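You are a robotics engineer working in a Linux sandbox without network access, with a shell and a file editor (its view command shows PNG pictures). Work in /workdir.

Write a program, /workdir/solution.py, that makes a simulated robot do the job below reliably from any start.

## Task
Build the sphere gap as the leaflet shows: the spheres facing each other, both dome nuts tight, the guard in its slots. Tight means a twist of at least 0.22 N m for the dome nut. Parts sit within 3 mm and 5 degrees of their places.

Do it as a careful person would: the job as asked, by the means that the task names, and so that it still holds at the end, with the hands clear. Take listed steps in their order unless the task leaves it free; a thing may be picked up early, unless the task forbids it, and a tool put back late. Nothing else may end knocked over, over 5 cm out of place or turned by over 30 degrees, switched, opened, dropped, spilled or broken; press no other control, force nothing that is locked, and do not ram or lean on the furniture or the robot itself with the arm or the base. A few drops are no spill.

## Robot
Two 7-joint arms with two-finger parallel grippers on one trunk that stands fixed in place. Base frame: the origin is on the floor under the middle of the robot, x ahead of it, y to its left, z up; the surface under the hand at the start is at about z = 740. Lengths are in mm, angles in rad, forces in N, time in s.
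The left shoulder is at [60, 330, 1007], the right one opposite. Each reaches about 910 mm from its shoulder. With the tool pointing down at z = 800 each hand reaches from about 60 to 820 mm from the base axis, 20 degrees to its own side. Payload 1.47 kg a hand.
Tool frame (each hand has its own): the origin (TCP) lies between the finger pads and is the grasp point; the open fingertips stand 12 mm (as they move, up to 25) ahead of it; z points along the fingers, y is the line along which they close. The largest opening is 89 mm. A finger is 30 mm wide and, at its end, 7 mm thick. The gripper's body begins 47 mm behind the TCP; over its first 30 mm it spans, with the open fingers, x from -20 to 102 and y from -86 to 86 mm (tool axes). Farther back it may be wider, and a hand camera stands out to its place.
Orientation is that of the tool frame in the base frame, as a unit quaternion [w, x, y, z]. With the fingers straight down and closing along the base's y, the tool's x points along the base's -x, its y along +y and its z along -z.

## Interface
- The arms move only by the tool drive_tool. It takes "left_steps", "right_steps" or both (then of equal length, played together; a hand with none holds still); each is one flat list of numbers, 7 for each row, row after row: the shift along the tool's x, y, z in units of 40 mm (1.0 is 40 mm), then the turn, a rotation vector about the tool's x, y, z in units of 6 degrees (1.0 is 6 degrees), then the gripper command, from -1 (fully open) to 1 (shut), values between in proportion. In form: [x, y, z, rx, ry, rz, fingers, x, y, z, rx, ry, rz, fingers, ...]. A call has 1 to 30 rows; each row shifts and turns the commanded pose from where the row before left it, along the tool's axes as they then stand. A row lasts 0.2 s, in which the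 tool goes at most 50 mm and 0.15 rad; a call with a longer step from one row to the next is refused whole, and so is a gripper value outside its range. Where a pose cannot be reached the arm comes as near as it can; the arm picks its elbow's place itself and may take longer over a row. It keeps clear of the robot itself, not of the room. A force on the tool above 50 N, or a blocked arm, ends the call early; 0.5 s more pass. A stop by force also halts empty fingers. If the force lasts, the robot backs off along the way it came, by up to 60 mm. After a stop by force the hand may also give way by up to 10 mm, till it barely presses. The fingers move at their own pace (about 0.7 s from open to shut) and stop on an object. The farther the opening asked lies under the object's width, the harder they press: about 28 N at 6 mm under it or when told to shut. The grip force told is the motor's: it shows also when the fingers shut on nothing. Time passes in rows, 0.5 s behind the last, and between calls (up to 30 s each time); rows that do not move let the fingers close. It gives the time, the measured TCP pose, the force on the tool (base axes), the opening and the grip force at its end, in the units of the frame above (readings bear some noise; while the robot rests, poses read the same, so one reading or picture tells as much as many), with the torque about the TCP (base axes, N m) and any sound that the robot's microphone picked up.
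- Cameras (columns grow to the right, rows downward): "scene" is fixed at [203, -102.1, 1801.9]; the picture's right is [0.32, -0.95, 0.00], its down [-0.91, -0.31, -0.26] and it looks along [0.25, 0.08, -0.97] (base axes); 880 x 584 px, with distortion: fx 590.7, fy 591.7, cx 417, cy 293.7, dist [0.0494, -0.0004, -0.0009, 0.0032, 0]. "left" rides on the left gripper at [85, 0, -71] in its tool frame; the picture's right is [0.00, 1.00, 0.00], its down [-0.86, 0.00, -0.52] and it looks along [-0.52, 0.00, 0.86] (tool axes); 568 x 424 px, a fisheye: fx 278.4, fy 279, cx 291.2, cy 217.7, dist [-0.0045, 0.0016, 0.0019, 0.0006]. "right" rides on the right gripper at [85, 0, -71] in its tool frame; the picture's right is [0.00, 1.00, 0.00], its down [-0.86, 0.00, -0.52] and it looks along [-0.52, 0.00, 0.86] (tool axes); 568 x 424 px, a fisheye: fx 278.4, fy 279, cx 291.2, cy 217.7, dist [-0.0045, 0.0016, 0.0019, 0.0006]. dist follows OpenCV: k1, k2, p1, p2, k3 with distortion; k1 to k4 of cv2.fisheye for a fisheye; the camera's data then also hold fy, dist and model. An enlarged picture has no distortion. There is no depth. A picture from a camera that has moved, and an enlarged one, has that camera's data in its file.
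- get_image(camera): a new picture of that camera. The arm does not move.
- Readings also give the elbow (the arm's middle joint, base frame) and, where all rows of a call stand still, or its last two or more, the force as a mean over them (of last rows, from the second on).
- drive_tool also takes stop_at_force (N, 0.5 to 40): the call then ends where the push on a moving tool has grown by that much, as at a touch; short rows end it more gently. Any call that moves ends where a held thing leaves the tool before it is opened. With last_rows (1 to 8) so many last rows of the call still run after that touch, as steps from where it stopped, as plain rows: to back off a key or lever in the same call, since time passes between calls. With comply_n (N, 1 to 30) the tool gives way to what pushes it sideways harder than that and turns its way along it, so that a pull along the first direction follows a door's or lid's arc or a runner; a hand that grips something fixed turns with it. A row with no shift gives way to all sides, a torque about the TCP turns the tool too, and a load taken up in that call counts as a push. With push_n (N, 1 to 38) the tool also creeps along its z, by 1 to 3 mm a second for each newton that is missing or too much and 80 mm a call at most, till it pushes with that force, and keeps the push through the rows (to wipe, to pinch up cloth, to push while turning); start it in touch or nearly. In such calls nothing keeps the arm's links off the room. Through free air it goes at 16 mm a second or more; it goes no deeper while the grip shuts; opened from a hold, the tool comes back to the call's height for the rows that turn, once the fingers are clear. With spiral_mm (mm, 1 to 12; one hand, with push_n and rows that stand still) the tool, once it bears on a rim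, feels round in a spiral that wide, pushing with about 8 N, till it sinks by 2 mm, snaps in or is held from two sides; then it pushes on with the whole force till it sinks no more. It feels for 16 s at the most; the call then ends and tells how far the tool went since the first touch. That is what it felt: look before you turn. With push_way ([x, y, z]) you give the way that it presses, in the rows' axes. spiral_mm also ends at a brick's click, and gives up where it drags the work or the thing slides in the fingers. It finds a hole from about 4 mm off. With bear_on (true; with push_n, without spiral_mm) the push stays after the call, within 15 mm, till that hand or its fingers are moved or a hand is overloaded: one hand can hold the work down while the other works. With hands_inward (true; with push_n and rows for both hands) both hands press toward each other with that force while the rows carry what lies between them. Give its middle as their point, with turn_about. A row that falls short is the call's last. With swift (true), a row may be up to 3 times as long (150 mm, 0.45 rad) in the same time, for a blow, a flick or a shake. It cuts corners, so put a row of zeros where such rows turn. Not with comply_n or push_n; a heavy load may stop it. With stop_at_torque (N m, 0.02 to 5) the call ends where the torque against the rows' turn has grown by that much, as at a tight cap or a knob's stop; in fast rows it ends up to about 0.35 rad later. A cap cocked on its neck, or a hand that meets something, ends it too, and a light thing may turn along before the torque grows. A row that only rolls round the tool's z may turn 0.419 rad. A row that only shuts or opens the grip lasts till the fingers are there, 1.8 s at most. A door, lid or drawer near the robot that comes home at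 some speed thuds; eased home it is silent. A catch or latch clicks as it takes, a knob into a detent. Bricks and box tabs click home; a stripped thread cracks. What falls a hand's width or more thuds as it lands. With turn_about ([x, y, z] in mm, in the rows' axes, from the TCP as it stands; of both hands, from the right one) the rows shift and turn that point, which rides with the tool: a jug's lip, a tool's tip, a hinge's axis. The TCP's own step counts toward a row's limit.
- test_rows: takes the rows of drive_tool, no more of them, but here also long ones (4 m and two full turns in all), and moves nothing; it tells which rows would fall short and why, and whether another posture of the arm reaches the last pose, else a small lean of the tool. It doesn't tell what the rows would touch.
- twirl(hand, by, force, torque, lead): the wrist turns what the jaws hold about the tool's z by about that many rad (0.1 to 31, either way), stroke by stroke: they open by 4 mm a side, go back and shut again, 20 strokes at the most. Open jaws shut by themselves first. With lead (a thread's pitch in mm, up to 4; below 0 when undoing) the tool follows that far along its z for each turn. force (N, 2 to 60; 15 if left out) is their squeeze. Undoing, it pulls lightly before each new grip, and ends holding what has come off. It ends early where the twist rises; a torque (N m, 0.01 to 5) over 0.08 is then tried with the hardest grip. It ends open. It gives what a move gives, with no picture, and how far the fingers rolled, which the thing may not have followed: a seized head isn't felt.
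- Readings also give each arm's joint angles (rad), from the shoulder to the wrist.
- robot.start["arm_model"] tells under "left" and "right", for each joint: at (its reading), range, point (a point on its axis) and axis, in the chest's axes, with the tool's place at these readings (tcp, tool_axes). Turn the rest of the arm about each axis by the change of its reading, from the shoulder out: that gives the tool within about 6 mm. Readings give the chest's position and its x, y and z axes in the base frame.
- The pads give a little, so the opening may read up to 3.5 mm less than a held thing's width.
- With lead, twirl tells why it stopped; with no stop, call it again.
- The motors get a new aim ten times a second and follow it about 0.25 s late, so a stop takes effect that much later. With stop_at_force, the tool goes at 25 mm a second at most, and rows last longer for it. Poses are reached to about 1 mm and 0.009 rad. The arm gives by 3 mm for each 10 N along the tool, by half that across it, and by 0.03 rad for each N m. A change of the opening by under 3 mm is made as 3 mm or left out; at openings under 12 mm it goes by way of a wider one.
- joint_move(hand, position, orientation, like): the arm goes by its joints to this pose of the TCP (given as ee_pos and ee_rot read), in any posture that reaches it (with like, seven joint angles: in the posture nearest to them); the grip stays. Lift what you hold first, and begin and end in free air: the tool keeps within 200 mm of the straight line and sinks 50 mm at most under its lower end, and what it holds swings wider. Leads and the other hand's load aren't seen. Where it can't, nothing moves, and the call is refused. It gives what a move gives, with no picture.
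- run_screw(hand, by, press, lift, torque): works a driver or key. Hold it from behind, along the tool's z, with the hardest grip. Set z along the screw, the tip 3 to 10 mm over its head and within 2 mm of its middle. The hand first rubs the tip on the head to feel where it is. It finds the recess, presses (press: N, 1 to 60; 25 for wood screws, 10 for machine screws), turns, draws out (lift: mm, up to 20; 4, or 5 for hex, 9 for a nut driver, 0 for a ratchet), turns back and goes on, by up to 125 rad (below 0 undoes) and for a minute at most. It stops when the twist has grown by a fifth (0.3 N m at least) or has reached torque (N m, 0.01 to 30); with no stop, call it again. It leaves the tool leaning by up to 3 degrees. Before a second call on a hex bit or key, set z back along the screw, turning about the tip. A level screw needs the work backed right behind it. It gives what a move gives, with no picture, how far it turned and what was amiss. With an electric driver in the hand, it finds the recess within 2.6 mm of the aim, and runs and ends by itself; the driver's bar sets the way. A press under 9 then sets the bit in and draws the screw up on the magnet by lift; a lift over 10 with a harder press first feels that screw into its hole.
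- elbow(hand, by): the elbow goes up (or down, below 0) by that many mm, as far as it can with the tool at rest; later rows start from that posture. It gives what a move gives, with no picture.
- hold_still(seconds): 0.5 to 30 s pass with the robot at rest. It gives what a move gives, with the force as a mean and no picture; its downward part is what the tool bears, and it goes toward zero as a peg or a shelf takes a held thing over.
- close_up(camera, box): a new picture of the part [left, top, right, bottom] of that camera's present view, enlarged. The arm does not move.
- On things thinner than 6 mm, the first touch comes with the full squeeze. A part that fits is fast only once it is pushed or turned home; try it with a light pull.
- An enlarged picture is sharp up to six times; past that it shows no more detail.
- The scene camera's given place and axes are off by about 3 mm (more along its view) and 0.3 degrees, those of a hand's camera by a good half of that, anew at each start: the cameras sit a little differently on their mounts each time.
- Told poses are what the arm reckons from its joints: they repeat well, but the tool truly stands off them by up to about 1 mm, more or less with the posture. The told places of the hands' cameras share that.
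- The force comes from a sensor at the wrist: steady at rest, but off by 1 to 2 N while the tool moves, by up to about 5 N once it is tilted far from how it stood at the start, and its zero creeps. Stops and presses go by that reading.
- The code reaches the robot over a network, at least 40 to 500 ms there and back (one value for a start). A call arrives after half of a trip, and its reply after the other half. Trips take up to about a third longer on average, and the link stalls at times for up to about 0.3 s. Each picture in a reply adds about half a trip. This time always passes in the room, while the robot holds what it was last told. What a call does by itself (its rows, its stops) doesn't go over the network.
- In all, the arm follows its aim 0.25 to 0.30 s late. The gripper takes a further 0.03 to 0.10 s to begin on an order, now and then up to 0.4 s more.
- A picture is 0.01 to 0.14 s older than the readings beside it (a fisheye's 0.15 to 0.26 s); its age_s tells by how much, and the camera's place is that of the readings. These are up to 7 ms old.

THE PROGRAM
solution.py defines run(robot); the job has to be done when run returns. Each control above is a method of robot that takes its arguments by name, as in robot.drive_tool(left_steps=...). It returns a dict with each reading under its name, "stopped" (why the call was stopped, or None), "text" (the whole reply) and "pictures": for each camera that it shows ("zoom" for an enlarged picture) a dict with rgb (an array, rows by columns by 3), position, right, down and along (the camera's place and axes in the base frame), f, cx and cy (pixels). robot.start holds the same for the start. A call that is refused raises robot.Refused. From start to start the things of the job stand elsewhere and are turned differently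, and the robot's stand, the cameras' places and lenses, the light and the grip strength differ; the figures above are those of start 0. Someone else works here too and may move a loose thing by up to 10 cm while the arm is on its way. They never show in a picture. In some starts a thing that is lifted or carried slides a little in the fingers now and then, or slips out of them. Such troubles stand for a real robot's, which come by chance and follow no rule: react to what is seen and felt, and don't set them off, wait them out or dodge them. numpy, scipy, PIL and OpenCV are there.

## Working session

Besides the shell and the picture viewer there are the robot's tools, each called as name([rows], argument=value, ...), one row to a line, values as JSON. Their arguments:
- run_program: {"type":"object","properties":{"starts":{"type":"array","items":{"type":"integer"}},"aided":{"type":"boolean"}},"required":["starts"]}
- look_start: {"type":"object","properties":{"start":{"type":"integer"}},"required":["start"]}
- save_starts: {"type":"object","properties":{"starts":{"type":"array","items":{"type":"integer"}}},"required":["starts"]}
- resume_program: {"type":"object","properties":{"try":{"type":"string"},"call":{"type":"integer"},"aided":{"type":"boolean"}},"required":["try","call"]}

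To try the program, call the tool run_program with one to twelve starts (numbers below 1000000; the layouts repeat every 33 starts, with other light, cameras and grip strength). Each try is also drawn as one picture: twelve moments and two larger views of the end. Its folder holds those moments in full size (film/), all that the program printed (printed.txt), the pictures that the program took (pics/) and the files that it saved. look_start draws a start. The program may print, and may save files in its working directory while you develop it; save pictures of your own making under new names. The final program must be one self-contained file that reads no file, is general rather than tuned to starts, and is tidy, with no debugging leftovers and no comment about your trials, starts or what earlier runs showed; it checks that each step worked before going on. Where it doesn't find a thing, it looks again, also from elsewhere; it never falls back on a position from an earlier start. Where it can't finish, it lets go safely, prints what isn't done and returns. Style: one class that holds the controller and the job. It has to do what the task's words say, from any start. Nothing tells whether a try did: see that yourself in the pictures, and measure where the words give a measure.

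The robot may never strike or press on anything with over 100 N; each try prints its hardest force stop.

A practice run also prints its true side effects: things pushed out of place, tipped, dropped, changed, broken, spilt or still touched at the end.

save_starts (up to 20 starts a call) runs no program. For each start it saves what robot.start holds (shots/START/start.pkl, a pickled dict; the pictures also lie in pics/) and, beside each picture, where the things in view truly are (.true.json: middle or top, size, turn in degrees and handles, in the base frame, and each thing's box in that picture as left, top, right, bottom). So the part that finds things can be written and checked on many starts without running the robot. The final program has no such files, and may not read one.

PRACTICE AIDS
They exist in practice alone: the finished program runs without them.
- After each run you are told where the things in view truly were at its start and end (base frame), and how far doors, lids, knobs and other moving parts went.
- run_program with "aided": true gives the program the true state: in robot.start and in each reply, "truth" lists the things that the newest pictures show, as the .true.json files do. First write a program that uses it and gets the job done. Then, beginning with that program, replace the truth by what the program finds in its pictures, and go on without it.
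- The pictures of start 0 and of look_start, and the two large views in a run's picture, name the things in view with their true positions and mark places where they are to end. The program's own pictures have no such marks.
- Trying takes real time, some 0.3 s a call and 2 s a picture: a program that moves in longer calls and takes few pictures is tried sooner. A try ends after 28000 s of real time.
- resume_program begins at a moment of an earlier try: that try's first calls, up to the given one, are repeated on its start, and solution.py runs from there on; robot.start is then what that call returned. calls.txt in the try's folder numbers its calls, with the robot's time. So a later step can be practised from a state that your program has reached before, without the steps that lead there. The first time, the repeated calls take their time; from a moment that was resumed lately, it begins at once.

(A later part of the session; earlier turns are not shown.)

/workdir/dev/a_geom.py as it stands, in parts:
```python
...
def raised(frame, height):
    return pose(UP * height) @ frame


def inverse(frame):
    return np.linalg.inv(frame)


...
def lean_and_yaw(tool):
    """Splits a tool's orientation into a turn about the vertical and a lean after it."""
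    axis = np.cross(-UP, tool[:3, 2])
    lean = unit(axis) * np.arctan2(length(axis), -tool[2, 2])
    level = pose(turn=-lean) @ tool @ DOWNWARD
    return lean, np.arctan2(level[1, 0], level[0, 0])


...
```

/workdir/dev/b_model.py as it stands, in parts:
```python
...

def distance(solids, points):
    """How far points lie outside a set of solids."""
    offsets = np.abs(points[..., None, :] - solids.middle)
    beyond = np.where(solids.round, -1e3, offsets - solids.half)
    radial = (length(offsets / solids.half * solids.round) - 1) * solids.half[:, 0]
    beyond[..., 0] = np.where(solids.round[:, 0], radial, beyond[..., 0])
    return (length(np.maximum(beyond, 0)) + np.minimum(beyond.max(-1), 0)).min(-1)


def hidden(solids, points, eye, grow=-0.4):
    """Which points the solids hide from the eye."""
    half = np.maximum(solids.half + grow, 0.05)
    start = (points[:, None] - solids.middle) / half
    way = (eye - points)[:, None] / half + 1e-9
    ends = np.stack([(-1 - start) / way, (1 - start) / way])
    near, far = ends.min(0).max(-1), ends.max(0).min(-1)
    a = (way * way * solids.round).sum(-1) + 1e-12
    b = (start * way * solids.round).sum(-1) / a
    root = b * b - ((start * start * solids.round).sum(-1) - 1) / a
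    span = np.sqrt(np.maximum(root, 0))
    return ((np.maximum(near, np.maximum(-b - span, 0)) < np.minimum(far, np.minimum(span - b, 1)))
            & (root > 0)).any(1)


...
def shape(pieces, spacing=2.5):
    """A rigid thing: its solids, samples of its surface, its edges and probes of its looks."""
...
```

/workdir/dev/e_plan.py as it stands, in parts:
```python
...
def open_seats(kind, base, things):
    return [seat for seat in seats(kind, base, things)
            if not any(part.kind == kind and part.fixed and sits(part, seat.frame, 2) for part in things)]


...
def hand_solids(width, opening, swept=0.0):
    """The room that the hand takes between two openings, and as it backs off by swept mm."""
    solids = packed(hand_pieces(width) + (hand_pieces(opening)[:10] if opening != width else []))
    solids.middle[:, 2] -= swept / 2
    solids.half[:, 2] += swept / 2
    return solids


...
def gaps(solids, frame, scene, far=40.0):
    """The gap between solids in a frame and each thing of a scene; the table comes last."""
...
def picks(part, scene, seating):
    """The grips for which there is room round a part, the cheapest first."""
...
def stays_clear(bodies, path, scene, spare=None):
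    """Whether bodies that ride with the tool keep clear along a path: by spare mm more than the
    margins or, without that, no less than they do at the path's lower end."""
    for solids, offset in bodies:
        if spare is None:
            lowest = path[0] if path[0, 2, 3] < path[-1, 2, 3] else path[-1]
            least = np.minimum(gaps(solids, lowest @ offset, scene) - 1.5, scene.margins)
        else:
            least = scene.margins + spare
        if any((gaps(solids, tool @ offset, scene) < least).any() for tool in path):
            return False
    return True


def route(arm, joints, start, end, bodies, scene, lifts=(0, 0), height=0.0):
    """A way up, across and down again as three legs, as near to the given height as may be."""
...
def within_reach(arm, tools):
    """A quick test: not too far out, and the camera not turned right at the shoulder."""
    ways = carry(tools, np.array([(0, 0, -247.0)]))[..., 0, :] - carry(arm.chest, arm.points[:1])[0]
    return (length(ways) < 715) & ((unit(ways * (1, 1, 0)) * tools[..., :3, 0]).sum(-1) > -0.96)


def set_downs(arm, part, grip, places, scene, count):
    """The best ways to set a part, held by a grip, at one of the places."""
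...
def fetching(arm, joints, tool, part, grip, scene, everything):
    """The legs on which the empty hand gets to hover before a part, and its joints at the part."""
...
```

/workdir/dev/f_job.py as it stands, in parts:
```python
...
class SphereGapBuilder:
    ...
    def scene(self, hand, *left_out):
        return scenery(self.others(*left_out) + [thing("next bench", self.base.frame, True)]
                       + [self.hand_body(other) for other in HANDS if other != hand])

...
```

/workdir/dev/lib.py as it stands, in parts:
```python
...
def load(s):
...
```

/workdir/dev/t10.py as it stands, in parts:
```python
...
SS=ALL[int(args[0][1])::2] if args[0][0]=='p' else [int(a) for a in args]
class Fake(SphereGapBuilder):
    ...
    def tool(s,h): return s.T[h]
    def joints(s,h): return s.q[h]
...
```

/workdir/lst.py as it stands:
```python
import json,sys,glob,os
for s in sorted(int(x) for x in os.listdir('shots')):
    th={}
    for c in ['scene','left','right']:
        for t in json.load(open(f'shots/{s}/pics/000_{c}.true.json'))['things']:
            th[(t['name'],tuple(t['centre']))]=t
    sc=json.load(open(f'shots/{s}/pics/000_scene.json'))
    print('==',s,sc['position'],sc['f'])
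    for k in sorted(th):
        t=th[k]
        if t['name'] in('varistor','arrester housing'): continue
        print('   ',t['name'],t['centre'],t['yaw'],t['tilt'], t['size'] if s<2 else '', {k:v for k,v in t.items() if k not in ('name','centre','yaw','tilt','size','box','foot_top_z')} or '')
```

```bash
cd /workdir/dev; cat c_see.py d_find.py
```

```text
# ---------------------------------------------------------------- pictures

def pixels(view, points):
    """Where points of the base frame show in a view."""
    camera = view.camera.astype(points.dtype)
    x, y, z = np.moveaxis((points - camera[:3, 3]) @ camera[:3, :3], -1, 0)
    if view.lens is None:
        scale = 1 / np.maximum(z, 1.0)
    else:
        radius = np.sqrt(x * x + y * y + 1e-6)
        angle, bend = np.arctan2(radius, z), 0.0
        for term in view.lens[::-1]:
            bend = (bend + term) * angle * angle
        scale = angle * (1 + bend) / radius
    return np.stack([x * scale * view.focus[0] + view.centre[0], y * scale * view.focus[1] + view.centre[1]], -1)


def sampled(image, places):
    """The image's values at pixel places; zero outside it."""
    flat = places.reshape(-1, 2).astype(np.float32)
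    rows = np.pad(flat, ((0, 512 - len(flat) % 512), (0, 0))).reshape(-1, 512, 2)
    values = cv2.remap(image, rows, None, cv2.INTER_LINEAR)
    return values.reshape(-1, *image.shape[2:])[:len(flat)].reshape(places.shape[:-1] + image.shape[2:])


def in_sight(view, points, others=()):
    """Which points lie in the picture, hidden neither by the hand nor by other things."""
    eye = view.camera[:3, 3]
    free = sampled(view.valid, pixels(view, points)) > 0.99
    for solids, frame, grow in [(view.hand, view.tool, 1.5)] + [
            (item.shape.opaque, item.frame, 0.0) for item in [*others, *view.screens]]:
        back = inverse(frame)
        free[free] = ~hidden(solids, carry(back, points[free]), carry(back, eye[None]), grow)
    return free


def outline(model, frame, view, others=()):
    """The edges of a thing that a view shows. For the hand's own parts, others is None."""
    line = seen_edges(model, carry(inverse(frame), view.camera[None, :3, 3]))
    places = carry(frame, line.places)
    keep = line.rim if others is None else in_sight(view, places, others)
    return Record(places=places[keep], across=line.across[keep] @ frame[:3, :3].T, weights=line.weights[keep])


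def edge_marks(model, frame, view, others, reach):
    """Looks across each edge of a thing for the steps in the picture, up to reach mm away."""
    line = outline(model, frame, view, others)
    middle = pixels(view, line.places)
    step = pixels(view, line.places + line.across) - middle
    line.grain = 1 / np.maximum(length(step), 1e-3)
    if not len(middle):
        return None
    count = int(np.clip(reach / np.median(line.grain), 3, 45)) + 2
    offsets = np.arange(-count, count + 1.0)
    step = unit(step)
    places = middle[:, None] + offsets[:, None] * step[:, None]
    beside = step[:, None, ::-1] * (-1.5, 1.5)
    tones = sum(sampled(view.tones, places + k * beside) for k in (-1, 0, 1)) / 3
    slope = length(tones[:, 2:] - tones[:, :-2])
    slope *= sampled(view.valid, places[:, 1:-1]) > 0.99
    low, peak, high = slope[:, :-2], slope[:, 1:-1], slope[:, 2:]
    crest = (peak > low) & (peak >= high)
    shift = np.clip((high - low) / (2 * (2 * peak - low - high) + 1e-9), -0.5, 0.5)
    line.offsets = (offsets[2:-2] + shift) * line.grain[:, None]
    line.strength = crest * peak ** 2 / (peak ** 2 + view.faint ** 2)
    return line


def pulled(line, moved, width):
    """Where the nearby steps draw each edge, and how firmly."""
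    gaps = line.offsets - moved[:, None]
    width = np.hypot(width, 0.7 * line.grain)[:, None]
    pull = line.strength ** 2 * np.exp(-0.5 * (gaps / width) ** 2)
    total = pull.sum(1)
    return (pull * gaps).sum(1) / (total + 1e-9), total / (total + 0.25)


def levers(line, frame):
    """How far each edge moves across itself for a small shift and turn of a frame."""
    arms = (line.places - frame[:3, 3]) @ frame[:3, :3]
    across = line.across @ frame[:3, :3]
    return np.c_[across, np.cross(arms, across)]


def fitted(model, frame, views, others=(), reach=6.0, slack=(10, 10, 10, 0.2, 0.2, 0.2), pivot=None):
    """Moves a thing till its edges lie on the pictures' steps. The slack says how far it may
    shift and turn along the axes of the pivot. Gives the pose and the share of edges met."""
    pivot = frame if pivot is None else pivot
    held, stiff = inverse(pivot) @ frame, np.diag(1 / np.array(slack, float) ** 2)
    total, met = np.zeros(6), 0.0
    for span in (reach, reach / 2, min(reach / 3, 2.0)):
        now = pivot @ pose(total[:3], total[3:])
        lines = [line for line in (edge_marks(model, now @ held, view, others, span)
                                   for view in views) if line]
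        if not lines:
            return frame, 0.0
        gains, change = [levers(line, now) for line in lines], np.zeros(6)
        for width in np.geomspace(span / 2, span / 6, 6):
            matrix, drive = stiff.copy(), -stiff @ (total + change)
            for line, gain in zip(lines, gains):
                gaps, line.firm = pulled(line, gain @ change, width)
                weights = line.firm * line.weights / (4 * (0.25 + line.grain ** 2))
                matrix += gain.T @ (gain * weights[:, None])
                drive += gain.T @ (weights * gaps)
            change += np.linalg.solve(matrix, drive)
        total += change
        met = sum(line.firm @ line.weights for line in lines) / sum(line.weights.sum() for line in lines)
    return pivot @ pose(total[:3], total[3:]) @ held, met


def camera_mount(base, wide_views, base_views):
    """How a hand's camera sits off its told place, from its own fingers nearby and the base afar."""
    stiff = np.diag(1 / np.array([1.5, 1.5, 2, 0.002, 0.002, 0.002, 5, 5, 0.3, 5e-4, 5e-4, 0.03]) ** 2)
    total = np.zeros(12)
    for width in np.geomspace(2.5, 0.5, 8):
        mount, frame = pose(total[:3], total[3:6]), base @ pose(total[6:9], total[9:])
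        matrix, drive = stiff.copy(), -stiff @ total
        for views, kind, trust in ((wide_views, "open fingers", 0.3), (base_views, "base", 0.05)):
            for view in views:
                view.camera, fixed = view.told @ mount, kind == "base"
                line = edge_marks(SHAPES[kind], frame if fixed else view.tool, view,
                                  () if fixed else None, 3.5 * width)
                if line:
                    gaps, firm = pulled(line, np.zeros(len(line.places)), width)
                    weights = trust * firm * line.weights / (4 * (0.25 + line.grain ** 2))
                    gain = np.c_[-levers(line, view.camera), fixed * levers(line, frame)]
                    matrix += gain.T @ (gain * weights[:, None])
                    drive += gain.T @ (weights * gaps)
        total += np.linalg.solve(matrix, drive)
    return pose(total[:3], total[3:6]), base @ pose(total[6:9], total[9:])


# ---------------------------------------------------------------- the hand

def tip_lead(opening):
    """How far the fingertips stand ahead of the TCP."""
    return float(np.interp(opening, (0, 22, 34, 50, 70, 89), (25.1, 25.4, 24.8, 23, 19, 12.3)))


def hand_pieces(opening):
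    """The gripper in its tool frame: the two pads first, the camera and its stalk last."""
    inner, tip = opening / 2, tip_lead(opening)
    knee_y = np.interp(opening, (0, 34, 89), (53, 69, 87))
    knee_z = np.interp(opening, (0, 34, 89), (-33, -42, -60))
    fingers = [block("black", x, sorted(side * np.array(y)), z) for x, y, z in (
        (16, (inner, inner + 7), (tip - 40, tip)),
        (8, (inner + 5, inner + 14.5), (tip - 45, tip - 8.5)),
        (14, (inner + 1, inner + 20), (-50, tip - 40)),
        (10, (inner + 15, inner + 36), (-70, tip - 50)),
        (8, (45, knee_y), (-90, knee_z))) for side in (1, -1)]
    return fingers + [
        block("paper", (-19, 31), 53, (-85, -47)), block("paper", (-30, 37), 53, (-150, -85)),
        block("black", (-57, -30), 18, (-122, -81)), drum("paper", 40, (-300, -150)),
        block("black", (35, 80), 6, (-128, -88)), block("black", (74, 112), 15, (-101, -65))]


def make_view(picture, tool, opening):
    camera = pose(picture["position"])
    axes = np.array([picture[key] for key in ("right", "down", "along")], float).T
    camera[:3, :3] = Rotation.from_matrix(axes).as_matrix()
    rgb = np.asarray(picture["rgb"], np.float32)
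    wide = picture.get("model") == "fisheye"
    logs = np.log(cv2.GaussianBlur(rgb, (0, 0), 0.7) + 12)
    tones = np.dstack([logs.mean(2), 1.5 * (logs[..., 0] - logs[..., 1]), 1.2 * (logs[..., 1] - logs[..., 2])])
    valid = np.zeros(rgb.shape[:2], np.float32)
    valid[2:-2, 2:-2] = 1
    centre = float(picture["cx"]), float(picture["cy"])
    if wide:
        valid *= length(np.dstack(np.mgrid[:len(valid), :valid.shape[1]][::-1]) - centre) < 280
    slopes = length(tones[2:] - tones[:-2])
    return Record(camera=camera, told=camera, tool=tool, hand=packed(hand_pieces(opening)[:-2]),
                  focus=(float(picture["f"]), float(picture.get("fy", picture["f"]))), centre=centre,
                  lens=[float(term) for term in picture["dist"]] if wide else None, tones=tones, valid=valid,
                  screens=[], faint=0.04 + 2 * float(np.median(slopes)), rgb=picture["rgb"])


# ---------------------------------------------------------------- finding things by their paints

HAND = shape(hand_pieces(FULL_OPENING)[:-5], 6)


def grid(xs, ys, z=TABLE):
    return np.stack(np.meshgrid(xs, ys, [z]), -1).reshape(-1, 3).astype(float)


def table_tones(view, middle):
    """The tones that a view shows where the table should be."""
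    ground = grid(middle[0] + np.arange(-180, 130, 8), middle[1] + np.arange(-280, 281, 8))
    return sampled(view.tones, pixels(view, ground[in_sight(view, ground)]))


def table_tint(views, middle):
    """The commonest tint on the table: the colour cast of the camera that took the views."""
    tints = np.concatenate([table_tones(view, middle)[:, 1:] for view in views])
    tint = np.median(tints, 0)
    for width in (0.2, 0.1, 0.05, 0.03, 0.02):
        tint = np.average(tints, 0, np.exp(-0.5 * (length(tints - tint) / width) ** 2) + 1e-12)
    return tint


def covered(view, points, pieces):
    """The pixels within the outline of each group of points."""
    mask = np.zeros(view.valid.shape, np.uint8)
    places = np.clip(pixels(view, points), -3000, 3000).astype(np.int32)
    for piece in np.unique(pieces):
        cv2.fillConvexPoly(mask, cv2.convexHull(places[pieces == piece]), 1)
    return cv2.dilate(mask, np.ones((3, 3), np.uint8)) > 0


def read_paints(view, tint, middle):
    """Notes for each pixel of a view how likely it shows each paint."""
    tones = table_tones(view, middle)
    grey = tones[length(tones[:, 1:] - tint) < 0.04, 0]
    level = np.median(grey if len(grey) > 20 else view.tones[..., 0])
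    light, red, yellow = np.moveaxis(view.tones - np.float32([level, *tint]), -1, 0)
    odds = []
    for mean, spread, a, b, along, across in PAINTS.values():
        cos, sin = (float(f(np.arctan2(b, a))) for f in (np.cos, np.sin))
        miss = (((light - mean) / spread) ** 2 + (((red - a) * cos + (yellow - b) * sin) / along) ** 2
                + (((yellow - b) * cos - (red - a) * sin) / across) ** 2)
        odds.append((1 + miss / 8) ** -5.5 / (spread * along * across) ** 0.7)
    odds = np.array(odds)
    view.paints = np.float16(odds / (odds.sum(0) + 2))
    view.claimed = np.full(light.shape, 0.15, np.float32)
    view.open = view.valid * ~covered(view, carry(view.tool, HAND.skin), HAND.parts)
    across, down = (cv2.Sobel(view.tones, -1, *order) / 4 for order in ((1, 0), (0, 1)))
    steps = np.array([((across * np.cos(angle) + down * np.sin(angle)) ** 2).sum(-1)
                      for angle in np.arange(8) * np.pi / 8], np.float32)
    steps = steps / (steps + view.faint ** 2) * (steps / (steps.max(0) + 1e-9)) ** 3
    view.steps = np.float16([cv2.GaussianBlur(step, (0, 0), 0.8) for step in steps])


def claim(thing, views):
    """Marks the pixels that a thing explains, so that they speak for no other thing."""
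    model = thing.shape
    points = carry(thing.frame, model.skin)
    for view in views:
        rim = np.zeros(view.open.size, np.uint8)
        rim[cells(view, pixels(view, outline(model, thing.frame, view).places))] = 1
        view.steps[:, cv2.dilate(rim.reshape(view.open.shape), np.ones((3, 3), np.uint8)) > 0] *= 0.3
        for paint in np.unique(model.paints):
            chosen = model.paints == paint
            mask = covered(view, points[chosen], model.parts[chosen])
            if thing.kind == "leaflet":
                view.open[mask] *= 0.2
                view.claimed[mask] = np.maximum(view.claimed[mask], 0.6 * view.paints[1:, mask].max(0))
            else:
                view.claimed[mask] = np.maximum(view.claimed[mask], view.paints[paint][mask])


def cells(view, places):
    """The running numbers of the pixels at these places."""
    height, width = view.open.shape
    return (np.clip(places[..., 1] + 0.5, 0, height - 1).astype(np.int32) * width
            + np.clip(places[..., 0] + 0.5, 0, width - 1).astype(np.int32))


def likeness(model, frames, views, stride=1, edges=0.7):
    """How well the paints and the edges of a thing in each of many poses agree with the views."""
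    probes, frames = model.probes, frames.astype(np.float32)
    points, paints = carry(frames, probes.places[::stride]), probes.paints[::stride]
    gain, weight = 0.0, 0.015 * len(paints) * len(views)
    met, count = 0.0, 5.0 * len(views)
    for view in views:
        rays = np.einsum("nk,nkj->nj", view.camera[:3, 3] - points.mean(1), frames[:, :3, :3])
        sides, at = (rays @ SIDES.T).argmax(1), cells(view, pixels(view, points))
        share = probes.weights[sides, ::stride] * view.open.take(at)
        fresh = view.paints.take(paints * view.open.size + at) - view.claimed.take(at)
        gain += (share * np.maximum(fresh, np.where(share > 0, -0.15, 0))).sum(1)
        weight += np.maximum(share, 0).sum(1)
        if edges:
            inner, outer = np.split(pixels(view, carry(frames, probes.rims[sides])), 2, axis=1)
            ways = np.round(np.arctan2(*(outer - inner).T[::-1]).T * 8 / np.pi).astype(np.int32) % 8
            at = cells(view, inner)
            met += (view.open.take(at) * view.steps.take(ways * view.open.size + at)).sum(1)
            count += view.open.take(at).sum(1)
    return gain / weight + edges * met / count


def shaken(known, frames, steps):
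    """Poses shifted and turned about the thing's plainest spot."""
    pivots = poses(carry(frames, np.array([known.spot]))[:, 0], (0, 0, 0))
    return pivots @ poses(steps[:, :3], steps[:, 3:]) @ inverse(pivots) @ frames


def climbed(known, model, frame, views, boldness=1.0):
    """The pose nearby with the best likeness; on the way the thing is tried turned all round."""
    chance, frames, tries = np.random.default_rng(0), frame[None], np.arange(72)
    for scale in (0.8, None, 0.5, 0.3, None, 0.4, 0.2, 0.1):
        steps = (scale or 0.15) * boldness * chance.normal(size=(72, 6)) * known.spread
        if scale:
            parents = frames[tries % len(frames)]
        else:
            axis = UP if known.round else frames[0, :3, 2]
            parents = shaken(known, frames[:1], np.outer(tries * known.swing, np.r_[0, 0, 0, axis]))
        frames = np.r_[frames, shaken(known, parents, steps)]
        lowest = carry(frames, model.skin[::9])[..., 2].min(1)
        scores = likeness(model, frames, views, 2) - 0.03 * np.maximum(TABLE - 1 - lowest, 0)
        frames = frames[np.argsort(-scores)[:5]]
    return frames[0]


def candidates(kind, places, views, count):
    """The most promising poses of a kind of thing that rests at one of the places, best first."""
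    model, known, chance, found = SHAPES[kind], KINDS[kind], np.random.default_rng(0), []
    for rest, yaws in known.rests:
        rest = pose(-carry(rest, model.middle[None])[0] * (1, 1, 0)) @ rest
        frames = poses(places, (0, 0, 0)) @ np.array([spin("z", yaw) @ rest for yaw in yaws])[:, None]
        scores = np.concatenate([likeness(model, row, views, 9, 0) for row in frames])
        frames = frames.reshape(-1, 4, 4)[np.argsort(-scores)[:400]]
        frames = np.tile(frames, (4, 1, 1))
        frames = shaken(known, frames, 0.6 * chance.normal(size=(len(frames), 6)) * known.spread)
        scores, middles = likeness(model, frames, views, 4), carry(frames, model.middle[None])[:, 0]
        for _ in range(count):
            best = scores.argmax()
            found.append(climbed(known, model, frames[best], views))
            scores[length(middles - middles[best]) < 2.5 * known.step] -= 0.15
    return np.array(found)[np.argsort(-likeness(model, np.array(found), views))]


def habits(step, spread, rests, spot=0, swing=5, round=False):
    """How a kind of thing is looked for: the grid's step, the spread of trials, the ways it rests
    (tilt, roll, height, yaws) and the place of its plainest spot along its axis."""
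    return Record(step=step, spread=np.array(spread), spot=(0, 0, spot), swing=np.radians(swing), round=round,
                  rests=[(raised(spin("y", tilt) @ spin("z", roll), height), range(*yaws))
                         for tilt, roll, height, yaws in rests])


KINDS = {
    "base": habits(16, (8, 8, 0, 0, 0, 0.1), [(0, 0, 0, (0, 180, 12))], swing=0),
    "leaflet": habits(24, (12, 30, 0, 0, 0, 0.06), [(30, -90, 0, (-40, 41, 8))], swing=0),
    "holder": habits(24, (12, 12, 0, 0, 0, 0.12), [(0, 0, 0, (0, 360, 15))], swing=180),
    "guard": habits(14, (7, 7, 2, 0, 0, 0.15), [
        (0, 0, 0, (0, 180, 15)), (90, 90, 34, (0, 360, 20)), (90, 0, 40, (0, 360, 20))], spot=84),
    "post": habits(16, (7, 7, 7, 0.15, 0.15, 0.2), [
        (0, 0, 4, (0, 180, 45)), (90, 45, 22, (0, 360, 24)), (50, 45, 6, (0, 360, 30))], spot=104),
    "electrode": habits(16, (7, 7, 7, 0.12, 0.12, 0.15), [
        (86, 0, 18, (0, 360, 20)), (90, 0, 34, (0, 360, 20))], spot=50, round=True),
    "nut": habits(10, (5, 5, 4, 0, 0, 0), [
        (0, 0, 3, (1,)), (90, 0, 17, (0, 360, 60)), (180, 0, 24, (1,))], spot=10, round=True),
}


def painted(views, middle):
    for hand in HANDS:
        mine = [view for view in views if view.side == hand]
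        tint = table_tint(mine, middle)
        for view in mine:
            read_paints(view, tint, middle)
    return views
```

```bash
cd /workdir/dev; cat lib.py; cat t10.py; cat t11.py; cat par.sh; cat xarm.py | head -30
```

```text
import glob,pickle,time,os,sys
for _f in sorted(glob.glob('/workdir/dev/[a-z]_*.py')): exec(compile(open(_f).read(),_f,'exec'))
np.set_printoptions(precision=2,suppress=True,linewidth=170)
def load(s):
    V=pickle.load(open(sorted(glob.glob(f'/workdir/runs/*_start{s}/views.pkl'))[-1],'rb'))
    out=[]
    for p in V:
        v=make_view(p,p['tool'],p['opening']); v.tag=p['tag']; v.side=p['hand']; out.append(v)
    T={}
    for p in V:
        for t in p['truth']: T[(t['name'],tuple(t['centre']))]=t
    return out,list(T.values())
def draw(view,things,others=(),scale=1):
    im=cv2.resize(np.ascontiguousarray(view.rgb),None,fx=scale,fy=scale,interpolation=cv2.INTER_CUBIC)
    for m,F in things:
        l=outline(m,F,view,others)
        for p in (pixels(view,l.places)+0.5)*scale-0.5: cv2.circle(im,(int(p[0]*16),int(p[1]*16)),12,(0,255,0),-1,cv2.LINE_AA,4)
    return im
def sheet(ims,cols=3,f='/workdir/pics/a.png',size=None):
    if size: ims=[cv2.resize(i,None,fx=size/max(i.shape),fy=size/max(i.shape),interpolation=cv2.INTER_AREA) for i in ims]
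    H=max(i.shape[0] for i in ims); W=max(i.shape[1] for i in ims)
    S=np.zeros((H*((len(ims)+cols-1)//cols),W*cols,3),np.uint8)
    for k,i in enumerate(ims): S[H*(k//cols):H*(k//cols)+i.shape[0],W*(k%cols):W*(k%cols)+i.shape[1]]=i
    cv2.imwrite(f,S[:,:,::-1])
NAMES={'electrode post':'post','sphere electrode':'electrode','dome nut':'nut','spark guard':'guard','electrode holder':'holder'}
MID={'post':62,'electrode':4.5,'nut':12,'guard':84,'holder':20}
def truth_frames(t):
    k=NAMES[t['name']]; B=pose(t['centre'])@spin('z',t['yaw']); c=pose((0,0,-MID[k]))
    if k=='electrode': return [B@spin('y',90-p)@c for p in (4,-4,0,-12,12,-20,20)]
    if k=='post' and t['tilt']>3: return [B@spin('y',r)@spin('x',s*t['tilt'])@c for s in (1,-1) for r in (0,15,-15)]
    return [B@c]
STARTS=[99,103,104,108,112,113,117,119,121,126,130]
def true_base(T):
    h=[t for t in T if t['name']=='arrester housing'][0]['centre']; return pose((h[0]-20,h[1]+410,740))@spin('z',90)
def prepared(s):
    """wide views, calibrated and painted"""
    V,T=load(s); W=[v for v in V if v.tag=='wide']; B=true_base(T); out={}
    for h in HANDS:
        mine=[v for v in W if v.side==h]; C,Bh=camera_mount(B,mine,[v for v in V if v.side==h and v.tag=='base']); out[h]=(C,Bh)
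        tint=table_tint(mine)
        for v in V:
            if v.side==h: v.camera=v.told@C
        for v in mine:
            read_paints(v,tint); v.open[covered(v,carry(v.tool,HM.skin),HM.parts)]=0
    return V,W,T,out
HM=shape(hand_pieces(89)[:-5],6)
ALL=list(range(99,132)); ALL[ALL.index(122)]=23
def prep(s):
    """like prepared, with the calibration cached"""
    V,T=load(s); W=[v for v in V if v.tag=='wide']; B=true_base(T); f=f'/workdir/dev/cache/{s}.pkl'
    if not os.path.exists(f):
        pickle.dump({h:camera_mount(B,[v for v in W if v.side==h],[v for v in V if v.side==h and v.tag=='base']) for h in HANDS},open(f,'wb'))
    out=pickle.load(open(f,'rb'))
    for h in HANDS:
        for v in V:
            if v.side==h: v.camera=v.told@out[h][0]
    painted(W,B[:3,3])
    return V,W,T,out
def miss(k,F,T):
    """(mm, degrees) off the truth"""
    if k=='base': B=true_base(T); return length(F[:3,3]-B[:3,3]),np.degrees(np.arccos(min(1,abs(F[:3,0]@B[:3,0]))))
    best=(999,999)
    for t in T:
        if NAMES.get(t['name'],t['name'])!=k: continue
        y=np.radians(t['yaw']); X=np.array([np.cos(y),np.sin(y),0]); ang=lambda c:np.degrees(np.arccos(np.clip(c,-1,1)))
        if k=='leaflet': d=length(carry(F@spin('x',30),np.array([[0,96.5,133]]))[0]-t['centre']); a=ang(F[:3,0]@X)
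        else:
            d=length(carry(F,np.array([[0,0,MID[k]]]))[0]-t['centre'])
            if k=='electrode': a=ang(unit(F[:3,2]*(1,1,0))@X)
            elif k=='nut': a=ang(F[2,2])
            elif k=='holder': a=ang(F[:3,0]@X)
            else: a=max(ang(abs(unit(F[:3,0]*(1,1,0))@X)),abs(ang(F[2,2])-t['tilt']))
        if d<best[0]: best=(d,a)
    return best
from lib import *
exec(open('/workdir/dev/xarm.py').read())
args=sys.argv[1:]
SS=ALL[int(args[0][1])::2] if args[0][0]=='p' else [int(a) for a in args]
class Fake(SphereGapBuilder):
    def __init__(s,found):
        st={'chest position':[0,0,1007],'chest axes':np.eye(3),'arm_model':ARM_MODEL,'left_gripper_width':89,'right_gripper_width':89}
        super().__init__(Record(start=st)); s.q={h:s.arms[h].zero for h in HANDS}
        s.T={h:s.arms[h].chest@s.arms[h].tool for h in HANDS}
        s.things=[thing(k,F@spin('z',180*(k=='base' and F[1,0]<0)),k not in STEPS) for k,F in found]; s.base=s.things[0]
        for t in s.things: grounded(t)
        for st in SURVEY+((-150,340,294),):
            for h in HANDS:
                G=resting_pose(h,s.base.frame[:3,3],s.arms[h],*st); l=leg(s.arms[h],s.q[h],s.T[h],G)
                if l is None: print('survey leg fails',h,st); continue
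                s.q[h],s.T[h]=l.joints,G
    def tool(s,h): return s.T[h]
    def joints(s,h): return s.q[h]
for s in SS:
    g=Fake(pickle.load(open(f'cache/found{s}.pkl','rb'))); out=f'{s} '; t0=time.time()
    for n in range(14):
        k=g.still_to_do()
        if k is None: break
        p=g.next_plan(k)
        if p is None: out+=f'NO PLAN {k}'; break
        t1=tilt_of(-(p.part.frame@p.grip.tool)[:3,2]); t2=tilt_of(-(p.option.frame@p.grip.tool)[:3,2])
        out+=('' if p.seating else '*')+f'{p.part.kind[0]}{p.hand[0].upper()}{p.cost:.0f}'+(f'({t1:.0f}/{t2:.0f})' if max(t1,t2)>13 else '')+(f'w{p.grip.width:.0f}' if p.grip.width!=GRIPS[p.part.kind][0][1] else '')+' '
        p.part.frame=p.option.frame; p.part.fixed=p.seating; p.part.tight=True
    print(out,'%.0fs'%(time.time()-t0),flush=True)
import sys; sys.argv=['x','101']
src=open('t10.py').read(); exec(src[:src.index('for s in SS:')])
g=Fake(pickle.load(open('cache/found101.pkl','rb')))
part=[t for t in g.things if t.kind=='post'][0]; places=open_seats('post',g.base,g.things); print(part.frame,[p.frame[:3,3] for p in places])
h='left'; arm=g.arms[h]; sc=g.scene(h,part); t0=time.time(); P=picks(part,sc,True); print([(round(p.cost,1),p.width,p.opening) for p in P],time.time()-t0)
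O=set_downs(arm,part,P[0],places,sc,8); print([o.cost for o in O],time.time()-t0)
legs,q=fetching(arm,g.joints(h),g.tool(h),part,P[0],sc,g.scene(h)); print(legs and [l.end[:3,3] for l in legs],q,time.time()-t0)
print(gaps(hand_solids(24.,36.,HOVER),places[0].frame@P[0].tool,sc),sc.margins)
if q is not None and O: print(carrying(arm,q,part,P[0],O[0],sc) is not None,time.time()-t0)
for p in P[:4]:
    G=part.frame@p.tool; print(np.degrees(lean_and_yaw(G)[1]),tilt_of(-G[:3,2]),G[:3,3],gaps(hand_solids(24.,44.,HOVER),G,sc))
    l=leg(arm,g.joints(h),g.tool(h),backed(G,HOVER)); print(l and l.joints)
    b=[(hand_solids(44.,89.),np.eye(4))]; r=route(arm,g.joints(h),g.tool(h),backed(G,HOVER),b,g.scene(h),height=TRAVEL_HEIGHT); print(r and r[-1].joints)
    if r: print(forearm_is_clear(arm,r[-1].joints,sc),carry(arm.chest,arm_state(arm,r[-1].joints)[1]))
print(g.joints(h),g.tool(h))
print('---')
p=P[0]; legs,q=fetching(arm,g.joints(h),g.tool(h),part,p,sc,g.scene(h))
for o in set_downs(arm,part,p,places,sc,8):
    a,b=part.frame@p.tool,o.frame@p.tool; print(b[:3,3],np.degrees(lean_and_yaw(b)[1]))
    bodies = [(hand_solids(p.width, p.width), np.eye(4)), (part.shape.solids, inverse(p.tool))]
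    t0=time.time(); r=route(arm,q,a,b,bodies,sc,(25,40)); print(r and [l.end[2,3] for l in r],time.time()-t0)
    for h_ in (0,2,5,10,15,20,30): print(h_,gaps(part.shape.solids,raised(o.frame,h_),sc)[[0,-1]],end=' ')
    print()
cd /workdir/dev; export OMP_NUM_THREADS=1 OPENBLAS_NUM_THREADS=1; python3 $1 p0 > o0.txt 2>&1 & python3 $1 p1 > o1.txt 2>&1; wait; sort -n o0.txt o1.txt
ARM_MODEL={'left': {'at': [0.98629, -0.18012, -0.46286, 1.95756, -0.08221, 1.34722, -2.59373], 'range': [[-3.05433, 3.05433], [-2.02458, 2.05949], [-3.05433, 3.05433], [-0.05236, 3.15905], [-3.05433, 3.05433], [-1.65806, 3.10669], [-3.05433, 3.05433]], 'point': [[60.0, 330.0, 0.0], [60.0, 330.0, 0.0], [31.0, 373.8, 288.3], [76.1, 348.2, 296.7], [379.0, 170.6, 295.7], [379.0, 170.6, 295.7], [443.8, 131.0, 198.7]], 'axis': [[0.0, 0.0, -1.0], [0.834, 0.5518, 0.0], [0.0989, -0.1494, -0.9838], [0.5039, 0.86, -0.08], [-0.832, 0.5082, 0.2226], [0.5213, 0.8534, 0.0001], [0.0007, -0.0006, 1.0]], 'slides': [False, False, False, False, False, False, False], 'tcp': [443.7, 131.1, 48.9], 'tool_axes': [[-1.0, 0.0005, 0.0007], [0.0005, 1.0, 0.0006], [-0.0007, 0.0006, -1.0]]}, 'right': {'at': [1.37305, -0.59987, -0.78941, 2.11569, -0.41452, 1.48213, -2.42391], 'range': [[-3.05433, 3.05433], [-2.02458, 2.05949], [-3.05433, 3.05433], [-0.05236, 3.15905], [-3.05433, 3.05433], [-1.65806, 3.10669], [-3.05433, 3.05433]], 'point': [[60.0, -330.0, 0.0], [60.0, -330.0, 0.0], [27.5, -492.2, 241.8], [70.0, -469.6, 262.7], [352.3, -264.6, 303.3], [352.3, -264.6, 303.3], [409.6, -214.6, 206.4]], 'axis': [[0.0, 0.0, 1.0], [-0.9805, 0.1965, 0.0], [-0.1109, -0.5535, 0.8254], [-0.5754, 0.713, 0.4008], [0.7505, 0.655, -0.0878], [-0.6576, 0.7534, -0.0005], [0.0009, 0.0001, -1.0]], 'slides': [False, False, False, False, False, False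, False], 'tcp': [409.8, -214.6, 56.6], 'tool_axes': [[-1.0, 0.0001, -0.0009], [0.0001, 1.0, 0.0001], [0.0009, 0.0001, -1.0]]}}
```

```bash
cd /workdir/dev; cat > t11.py <<'EOF'
import sys; sys.argv=['x','101']
src=open('t10.py').read(); exec(src[:src.index('for s in SS:')])
g=Fake(pickle.load(open('cache/found101.pkl','rb')))
part=[t for t in g.things if t.kind=='post'][0]; places=open_seats('post',g.base,g.things); print(part.frame,[p.frame[:3,3] for p in places])
h='left'; arm=g.arms[h]; sc=g.scene(h,part); t0=time.time(); P=picks(part,sc,True); print([(round(p.cost,1),p.width,p.opening) for p in P],time.time()-t0)
P=[p for p in P if within_reach(arm,part.frame@p.tool)]
p=P[0]; legs,q=fetching(arm,g.joints(h),g.tool(h),part,p,sc,g.scene(h)); print(legs and [l.end[:3,3] for l in legs],q,time.time()-t0)
for o in set_downs(arm,part,p,places,sc,8):
    a,b=part.frame@p.tool,o.frame@p.tool; print(b[:3,3],np.degrees(lean_and_yaw(b)[1]))
    bodies = [(hand_solids(p.width, p.width), np.eye(4)), (part.shape.solids, inverse(p.tool))]
    t0=time.time(); r=route(arm,q,a,b,bodies,sc,(25,40)); print(r and [l.end[2,3] for l in r],time.time()-t0)
    for h_ in (0,2,5,10,15,20,30): print(h_,gaps(part.shape.solids,raised(o.frame,h_),sc)[[0,-1]],end=' ')
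    print()
EOF
timeout 100 python3 t11.py
```

```text
[[  0.95   0.31   0.01 582.64]
 [ -0.31   0.95  -0.01 101.1 ]
 [ -0.01   0.01   1.   740.18]
 [  0.     0.     0.     1.  ]] [array([489.91,  64.75, 756.13]), array([489.83, -85.25, 756.2 ])]
[(np.float64(0.0), 24.0, 44.0), (np.float64(0.3), 24.0, 44.0), (np.float64(0.3), 24.0, 44.0), (np.float64(0.4), 24.0, 44.0), (np.float64(0.6), 24.0, 44.0), (np.float64(1.4), 24.0, 44.0), (np.float64(1.5), 52.0, 72.0), (np.float64(1.5), 52.0, 72.0), (np.float64(1.7), 24.0, 44.0), (np.float64(1.8), 52.0, 72.0), (np.float64(1.9), 52.0, 72.0), (np.float64(2.0), 24.0, 44.0), (np.float64(2.1), 52.0, 72.0), (np.float64(2.2), 52.0, 72.0), (np.float64(2.9), 52.0, 72.0), (np.float64(3.0), 52.0, 72.0), (np.float64(3.1), 24.0, 44.0), (np.float64(3.2), 52.0, 72.0), (np.float64(3.3), 52.0, 72.0), (np.float64(3.4), 24.0, 44.0)] 0.15126776695251465
[array([ 339.9 ,  329.74, 1075.  ]), array([584.42,  98.49, 980.45]), array([584.42,  98.49, 926.45])] [ 0.72  0.49 -0.36  1.74  0.19  0.96 -0.02] 0.20282602310180664
[489.68  64.8  872.43] 89.96837235820621
None 0.07231664657592773
0 [-0.8  16.11] 2 [-2.8  18.11] 5 [-5.8  21.11] 10 [-6.56 26.11] 15 [-2.2  31.11] 20 [ 2.8  36.11] 30 [12.8  46.11] 
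[489.68  64.8  872.43] -90.0316276417938
None 0.08195114135742188
0 [-0.8  16.11] 2 [-2.8  18.11] 5 [-5.8  21.11] 10 [-6.56 26.11] 15 [-2.2  31.11] 20 [ 2.8  36.11] 30 [12.8  46.11] 
[489.6 -85.2 872.5] 89.96837235820621
None 0.0999605655670166
0 [-0.8  16.18] 2 [-2.8  18.18] 5 [-5.8  21.18] 10 [-6.56 26.18] 15 [-2.2  31.18] 20 [ 2.8  36.18] 30 [12.8  46.18] 
[489.6 -85.2 872.5] -90.03162764179379
None 0.09744429588317871
0 [-0.8  16.18] 2 [-2.8  18.18] 5 [-5.8  21.18] 10 [-6.56 26.18] 15 [-2.2  31.18] 20 [ 2.8  36.18] 30 [12.8  46.18] 
```

```bash
cd /workdir/dev; python3 - <<'EOF'
s=open('e_plan.py').read()
s=s.replace('''    margins or, without that, no less than they do at the path's lower end."""''','''    margins or, without that, no less than at the path's lower end, its bearers there aside."""''')
s=s.replace('''            lowest = path[0] if path[0, 2, 3] < path[-1, 2, 3] else path[-1]
            least = np.minimum(gaps(solids, lowest @ offset, scene) - 1.5, scene.margins)
''','''            least = gaps(solids, min(path[0], path[-1], key=lambda tool: tool[2, 3]) @ offset, scene)
            least = np.where(~scene.loose & (least < 1), -np.inf, np.minimum(least - 1.5, scene.margins))
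''')
open('e_plan.py','w').write(s)
EOF
timeout 100 python3 t11.py | tail -12; timeout 200 python3 t10.py 101 102 103
```

```text
[489.68  64.8  872.43] 89.96837235820621
[np.float64(881.4601005712182), np.float64(912.4304155372641), np.float64(872.4304155372641)] 0.0844426155090332
0 [-0.8  16.11] 2 [-2.8  18.11] 5 [-5.8  21.11] 10 [-6.56 26.11] 15 [-2.2  31.11] 20 [ 2.8  36.11] 30 [12.8  46.11] 
[489.68  64.8  872.43] -90.0316276417938
[np.float64(881.4601005712182), np.float64(912.4304155372641), np.float64(872.4304155372641)] 0.08864355087280273
0 [-0.8  16.11] 2 [-2.8  18.11] 5 [-5.8  21.11] 10 [-6.56 26.11] 15 [-2.2  31.11] 20 [ 2.8  36.11] 30 [12.8  46.11] 
[489.6 -85.2 872.5] 89.96837235820621
[np.float64(881.4601005712182), np.float64(912.5036821173733), np.float64(872.5036821173733)] 0.11121392250061035
0 [-0.8  16.18] 2 [-2.8  18.18] 5 [-5.8  21.18] 10 [-6.56 26.18] 15 [-2.2  31.18] 20 [ 2.8  36.18] 30 [12.8  46.18] 
[489.6 -85.2 872.5] -90.03162764179379
[np.float64(881.4601005712182), np.float64(912.5036821173733), np.float64(872.5036821173733)] 0.10724139213562012
0 [-0.8  16.18] 2 [-2.8  18.18] 5 [-5.8  21.18] 10 [-6.56 26.18] 15 [-2.2  31.18] 20 [ 2.8  36.18] 30 [12.8  46.18] 
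101 pL1 pL1 eL2 NO PLAN electrode 22s
102 pL1 pL1 eR4(10/15) eL3 nR1 nR5(15/15) gR1  31s
103 pL0 pL1 eR3(16/15) eL6 nL1 nR1 gR1  61s
```

```bash
cd /workdir/dev; timeout 250 python3 -m cProfile -s cumtime t10.py 103 2>&1 | head -45; cd ..; python3 lst.py | sed -n 1,8p
```

```text
103 pL0 pL1 eR3(16/15) eL6 nL1 nR1 gR1  61s
         2975437 function calls (2960764 primitive calls) in 63.552 seconds

   Ordered by: cumulative time

   ncalls  tottime  percall  cumtime  percall filename:lineno(function)
    385/1    0.005    0.000   63.554   63.554 {built-in method builtins.exec}
        1    0.001    0.001   63.554   63.554 t10.py:1(<module>)
        7    0.001    0.000   60.748    8.678 f_job.py:238(next_plan)
    13111    4.368    0.000   59.044    0.005 e_plan.py:183(gaps)
    13249   16.036    0.001   52.150    0.004 b_model.py:34(distance)
     4737    0.121    0.000   51.007    0.011 e_plan.py:196(crowding)
        7    0.006    0.001   48.382    6.912 f_job.py:196(plan)
       13    0.092    0.007   48.322    3.717 e_plan.py:202(picks)
   192645   35.289    0.000   35.289    0.000 {method 'reduce' of 'numpy.ufunc' objects}
    48504    0.108    0.000   18.022    0.000 a_geom.py:55(length)
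    48504    3.722    0.000   17.907    0.000 _linalg.py:2623(norm)
    33035    0.036    0.000   17.482    0.001 {method 'max' of 'numpy.ndarray' objects}
    33035    0.015    0.000   17.446    0.001 _methods.py:41(_amax)
        2    0.000    0.000   12.360    6.180 f_job.py:227(gets_stranded)
      239    0.044    0.000    8.881    0.037 e_plan.py:283(set_downs)
       17    0.003    0.000    3.412    0.201 e_plan.py:258(route)
      143    0.002    0.000    2.769    0.019 e_plan.py:244(stays_clear)
    470/1    0.003    0.000    2.746    2.746 <frozen importlib._bootstrap>:1349(_find_and_load)
    469/1    0.002    0.000    2.746    2.746 <frozen importlib._bootstrap>:1304(_find_and_load_unlocked)
    449/1    0.002    0.000    2.746    2.746 <frozen importlib._bootstrap>:911(_load_unlocked)
    364/1    0.001    0.000    2.746    2.746 <frozen importlib._bootstrap_external>:1017(exec_module)
   1105/3    0.005    0.000    2.746    0.915 <frozen importlib._bootstrap>:480(_call_with_frames_removed)
        1    0.001    0.001    2.744    2.744 lib.py:1(<module>)
        8    0.000    0.000    2.716    0.340 e_plan.py:301(carrying)
     1112    0.002    0.000    2.694    0.002 {built-in method builtins.any}
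     2307    0.009    0.000    2.672    0.001 e_plan.py:253(<genexpr>)
       11    0.016    0.001    2.173    0.198 b_model.py:129(shape)
    14273    0.018    0.000    1.831    0.000 {method 'all' of 'numpy.ndarray' objects}
       11    0.080    0.007    1.825    0.166 b_model.py:107(probes)
    17795    0.010    0.000    1.820    0.000 _methods.py:66(_all)
        1    0.000    0.000    1.714    1.714 b_model.py:1(<module>)
    52561    0.039    0.000    1.587    0.000 {method 'min' of 'numpy.ndarray' objects}
    52561    0.018    0.000    1.548    0.000 _methods.py:45(_amin)
       56    0.004    0.000    1.508    0.027 __init__.py:1(<module>)
     3234    0.377    0.000    1.290    0.000 b_model.py:43(hidden)
      953    0.001    0.000    1.047    0.001 {built-in method builtins.all}
       48    0.000    0.000    1.046    0.022 e_plan.py:273(<genexpr>)
     1078    0.118    0.000    1.000    0.001 b_model.py:93(seen_edges)
        9    0.000    0.000    0.766    0.085 e_plan.py:311(fetching)
== 0 [203.0, -102.1, 1801.9] 590.7
    dome nut [367.0, -114.0, 752.0] 49.0 0 [34.0, 34.0, 24.0] 
    dome nut [466.0, -130.0, 752.0] -88.0 0 [34.0, 34.0, 24.0] 
    electrode holder [529.0, 216.0, 760.0] -78.0 0 [110.0, 210.0, 40.0] 
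    electrode post [419.0, 15.0, 802.0] -16.0 0 [52.0, 38.0, 124.0] 
    electrode post [708.0, 260.0, 759.0] -62.0 90 [52.0, 38.0, 124.0] 
    leaflet [767.0, -56.0, 873.0] -89.0 0 [420.0, 193.0, 265.0] 
    spark guard [527.0, -224.0, 824.0] -129.0 0 [80.0, 68.0, 168.0] 
```

```bash
cd /workdir/dev; python3 - <<'EOF'
s=open('b_model.py').read()
a=s.index('def distance('); b=s.index('def hidden(')
s=s[:a]+'''def distance(solids, points):
    """How far points lie outside a set of solids."""
    nearest = np.full(len(points), np.inf, np.float32)
    points = np.ascontiguousarray(points.T, np.float32)
    for middle, half, curved in zip(np.float32(solids.middle), np.float32(solids.half), solids.round):
        offsets = np.abs(points - middle[:, None])
        beyond = offsets - half[:, None]
        if curved[0]:
            beyond[curved] = -1e3
            beyond[0] = (np.sqrt(((offsets / half[:, None])[curved] ** 2).sum(0)) - 1) * half[0]
        nearest = np.minimum(nearest, np.sqrt((np.maximum(beyond, 0) ** 2).sum(0)) + np.minimum(beyond.max(0), 0))
    return nearest


'''+s[b:]
open('b_model.py','w').write(s)
EOF
timeout 250 python3 -m cProfile -s cumtime t10.py 103 2>&1 | head -20
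```

```text
103 pL0 pL1 eR3(16/15) eL6 nL1 nR1 gR1  12s
         4219958 function calls (4205289 primitive calls) in 14.096 seconds

   Ordered by: cumulative time

   ncalls  tottime  percall  cumtime  percall filename:lineno(function)
    385/1    0.004    0.000   14.098   14.098 {built-in method builtins.exec}
        1    0.001    0.001   14.097   14.097 t10.py:1(<module>)
        7    0.001    0.000   11.875    1.696 f_job.py:238(next_plan)
        7    0.004    0.001   10.582    1.512 f_job.py:196(plan)
    13111    2.485    0.000   10.563    0.001 e_plan.py:183(gaps)
       13    0.028    0.002    6.959    0.535 e_plan.py:202(picks)
     4737    0.028    0.000    6.459    0.001 e_plan.py:196(crowding)
    13249    3.833    0.000    5.032    0.000 b_model.py:34(distance)
   647234    3.579    0.000    3.579    0.000 {method 'reduce' of 'numpy.ufunc' objects}
      239    0.021    0.000    2.597    0.011 e_plan.py:283(set_downs)
       17    0.002    0.000    2.198    0.129 e_plan.py:258(route)
    470/1    0.002    0.000    2.176    2.176 <frozen importlib._bootstrap>:1349(_find_and_load)
    469/1    0.002    0.000    2.176    2.176 <frozen importlib._bootstrap>:1304(_find_and_load_unlocked)
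    449/1    0.001    0.000    2.176    2.176 <frozen importlib._bootstrap>:911(_load_unlocked)
```

```bash
cd /workdir/dev; sed -i 's/for n in range(14)/for n in range(12)/' t10.py; timeout 570 sh par.sh t10.py
```

```text
23 pL1 pL1 eL2 *eL3w10 eL2 nR1 *nR7(15/15) nR2 gR1  11s
99 pL0 NO PLAN post 4s
100 pR0 pL1 NO PLAN electrode 15s
101 pL1 pL1 eL2 NO PLAN electrode 6s
102 pL1 pL1 eR4(10/15) eL3 nR1 nR5(15/15) gR1  8s
103 pL0 pL1 eR3(16/15) eL6 nL1 nR1 gR1  11s
104 *eL4 pL0 pL1 eL2 eR3 nR4(15/15) nR1 gR2(15/15)  11s
105 *eR7(24/11) pL0 pL1 eL2 eR3(11/15) nR1 nR2 gR1  10s
106 *nR7(15/15) pR0 *eL8 pL1 eR2 eL3 nR1 nR1 gR2(15/15)  14s
107 pL0 pL1 eL3 NO PLAN electrode 11s
108 pR0 *pR14(42/60)w38 pR1 eL2 *eR3w10 eL3(11/15) nR3(15/15) nR1 gR0  13s
109 *eL6(16/4)w10 pL0 pL1 eL3 eL2 nR3(15/15) nR1 gR1  12s
110 pR0 pL1 eL4(10/15) eL2 nR1 NO PLAN nut 18s
111 *eR3 pL0 pL1 eR2 NO PLAN electrode 9s
112 pL0 pL0 eL4(10/15) eL4(15/0) nR1 nR2 gR0  8s
113 *eR4(19/4) pL1 pL1 eL2 NO PLAN electrode 15s
114 *eR3 *nR7 pL1 pL1 eR2 NO PLAN electrode 13s
115 pR0 pL0 eL2 NO PLAN electrode 5s
116 *gR2 pL0 pL2(15/15) eL2 eL3(5/15) nR1 nR3 gR1  9s
117 pL2(30/15) pL1 eL2(18/0) eL2 nR1 nR3 gR1  6s
118 pR0 pL1 NO PLAN electrode 18s
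119 *eL4(15/11) pR0 pL1 eL2(4/15) eR2 nR1 nR2 gR1  10s
120 pL1 pL0 eL2 eL3 nR1 nR5(15/15) gR1  10s
121 *eL4(19/4) pR0 NO PLAN post 5s
123 *eL3w10 pL0 NO PLAN post 7s
124 pR0 pL1 eL3 NO PLAN electrode 15s
125 *eR3(17/4) pL0 pL1 eR2 eL2 nR1 nR3(15/15) gR1  9s
126 pL0 pL1 eL1 eL3 nR1 nR2 gR1  8s
127 pL0 pL1 eL3(10/15) *eL5w10 eL3 nL1 nR1 gR1  11s
128 *eR8(24/16)w10 pL1 pL1 eR3(11/15) *eR4w10 eL2 nL4 nR1 gR1  17s
129 pL0 pL0 eL2 NO PLAN electrode 7s
130 pL1 *pL11(24/60)w38 pL1 eR2 eL3 nL1 nR1 gR1  11s
131 *eL4 pR1(15/15) pL1 eR4(23/15) eL3(4/15) nR1 nR3(15/15) gR2(15/15)  13s
```

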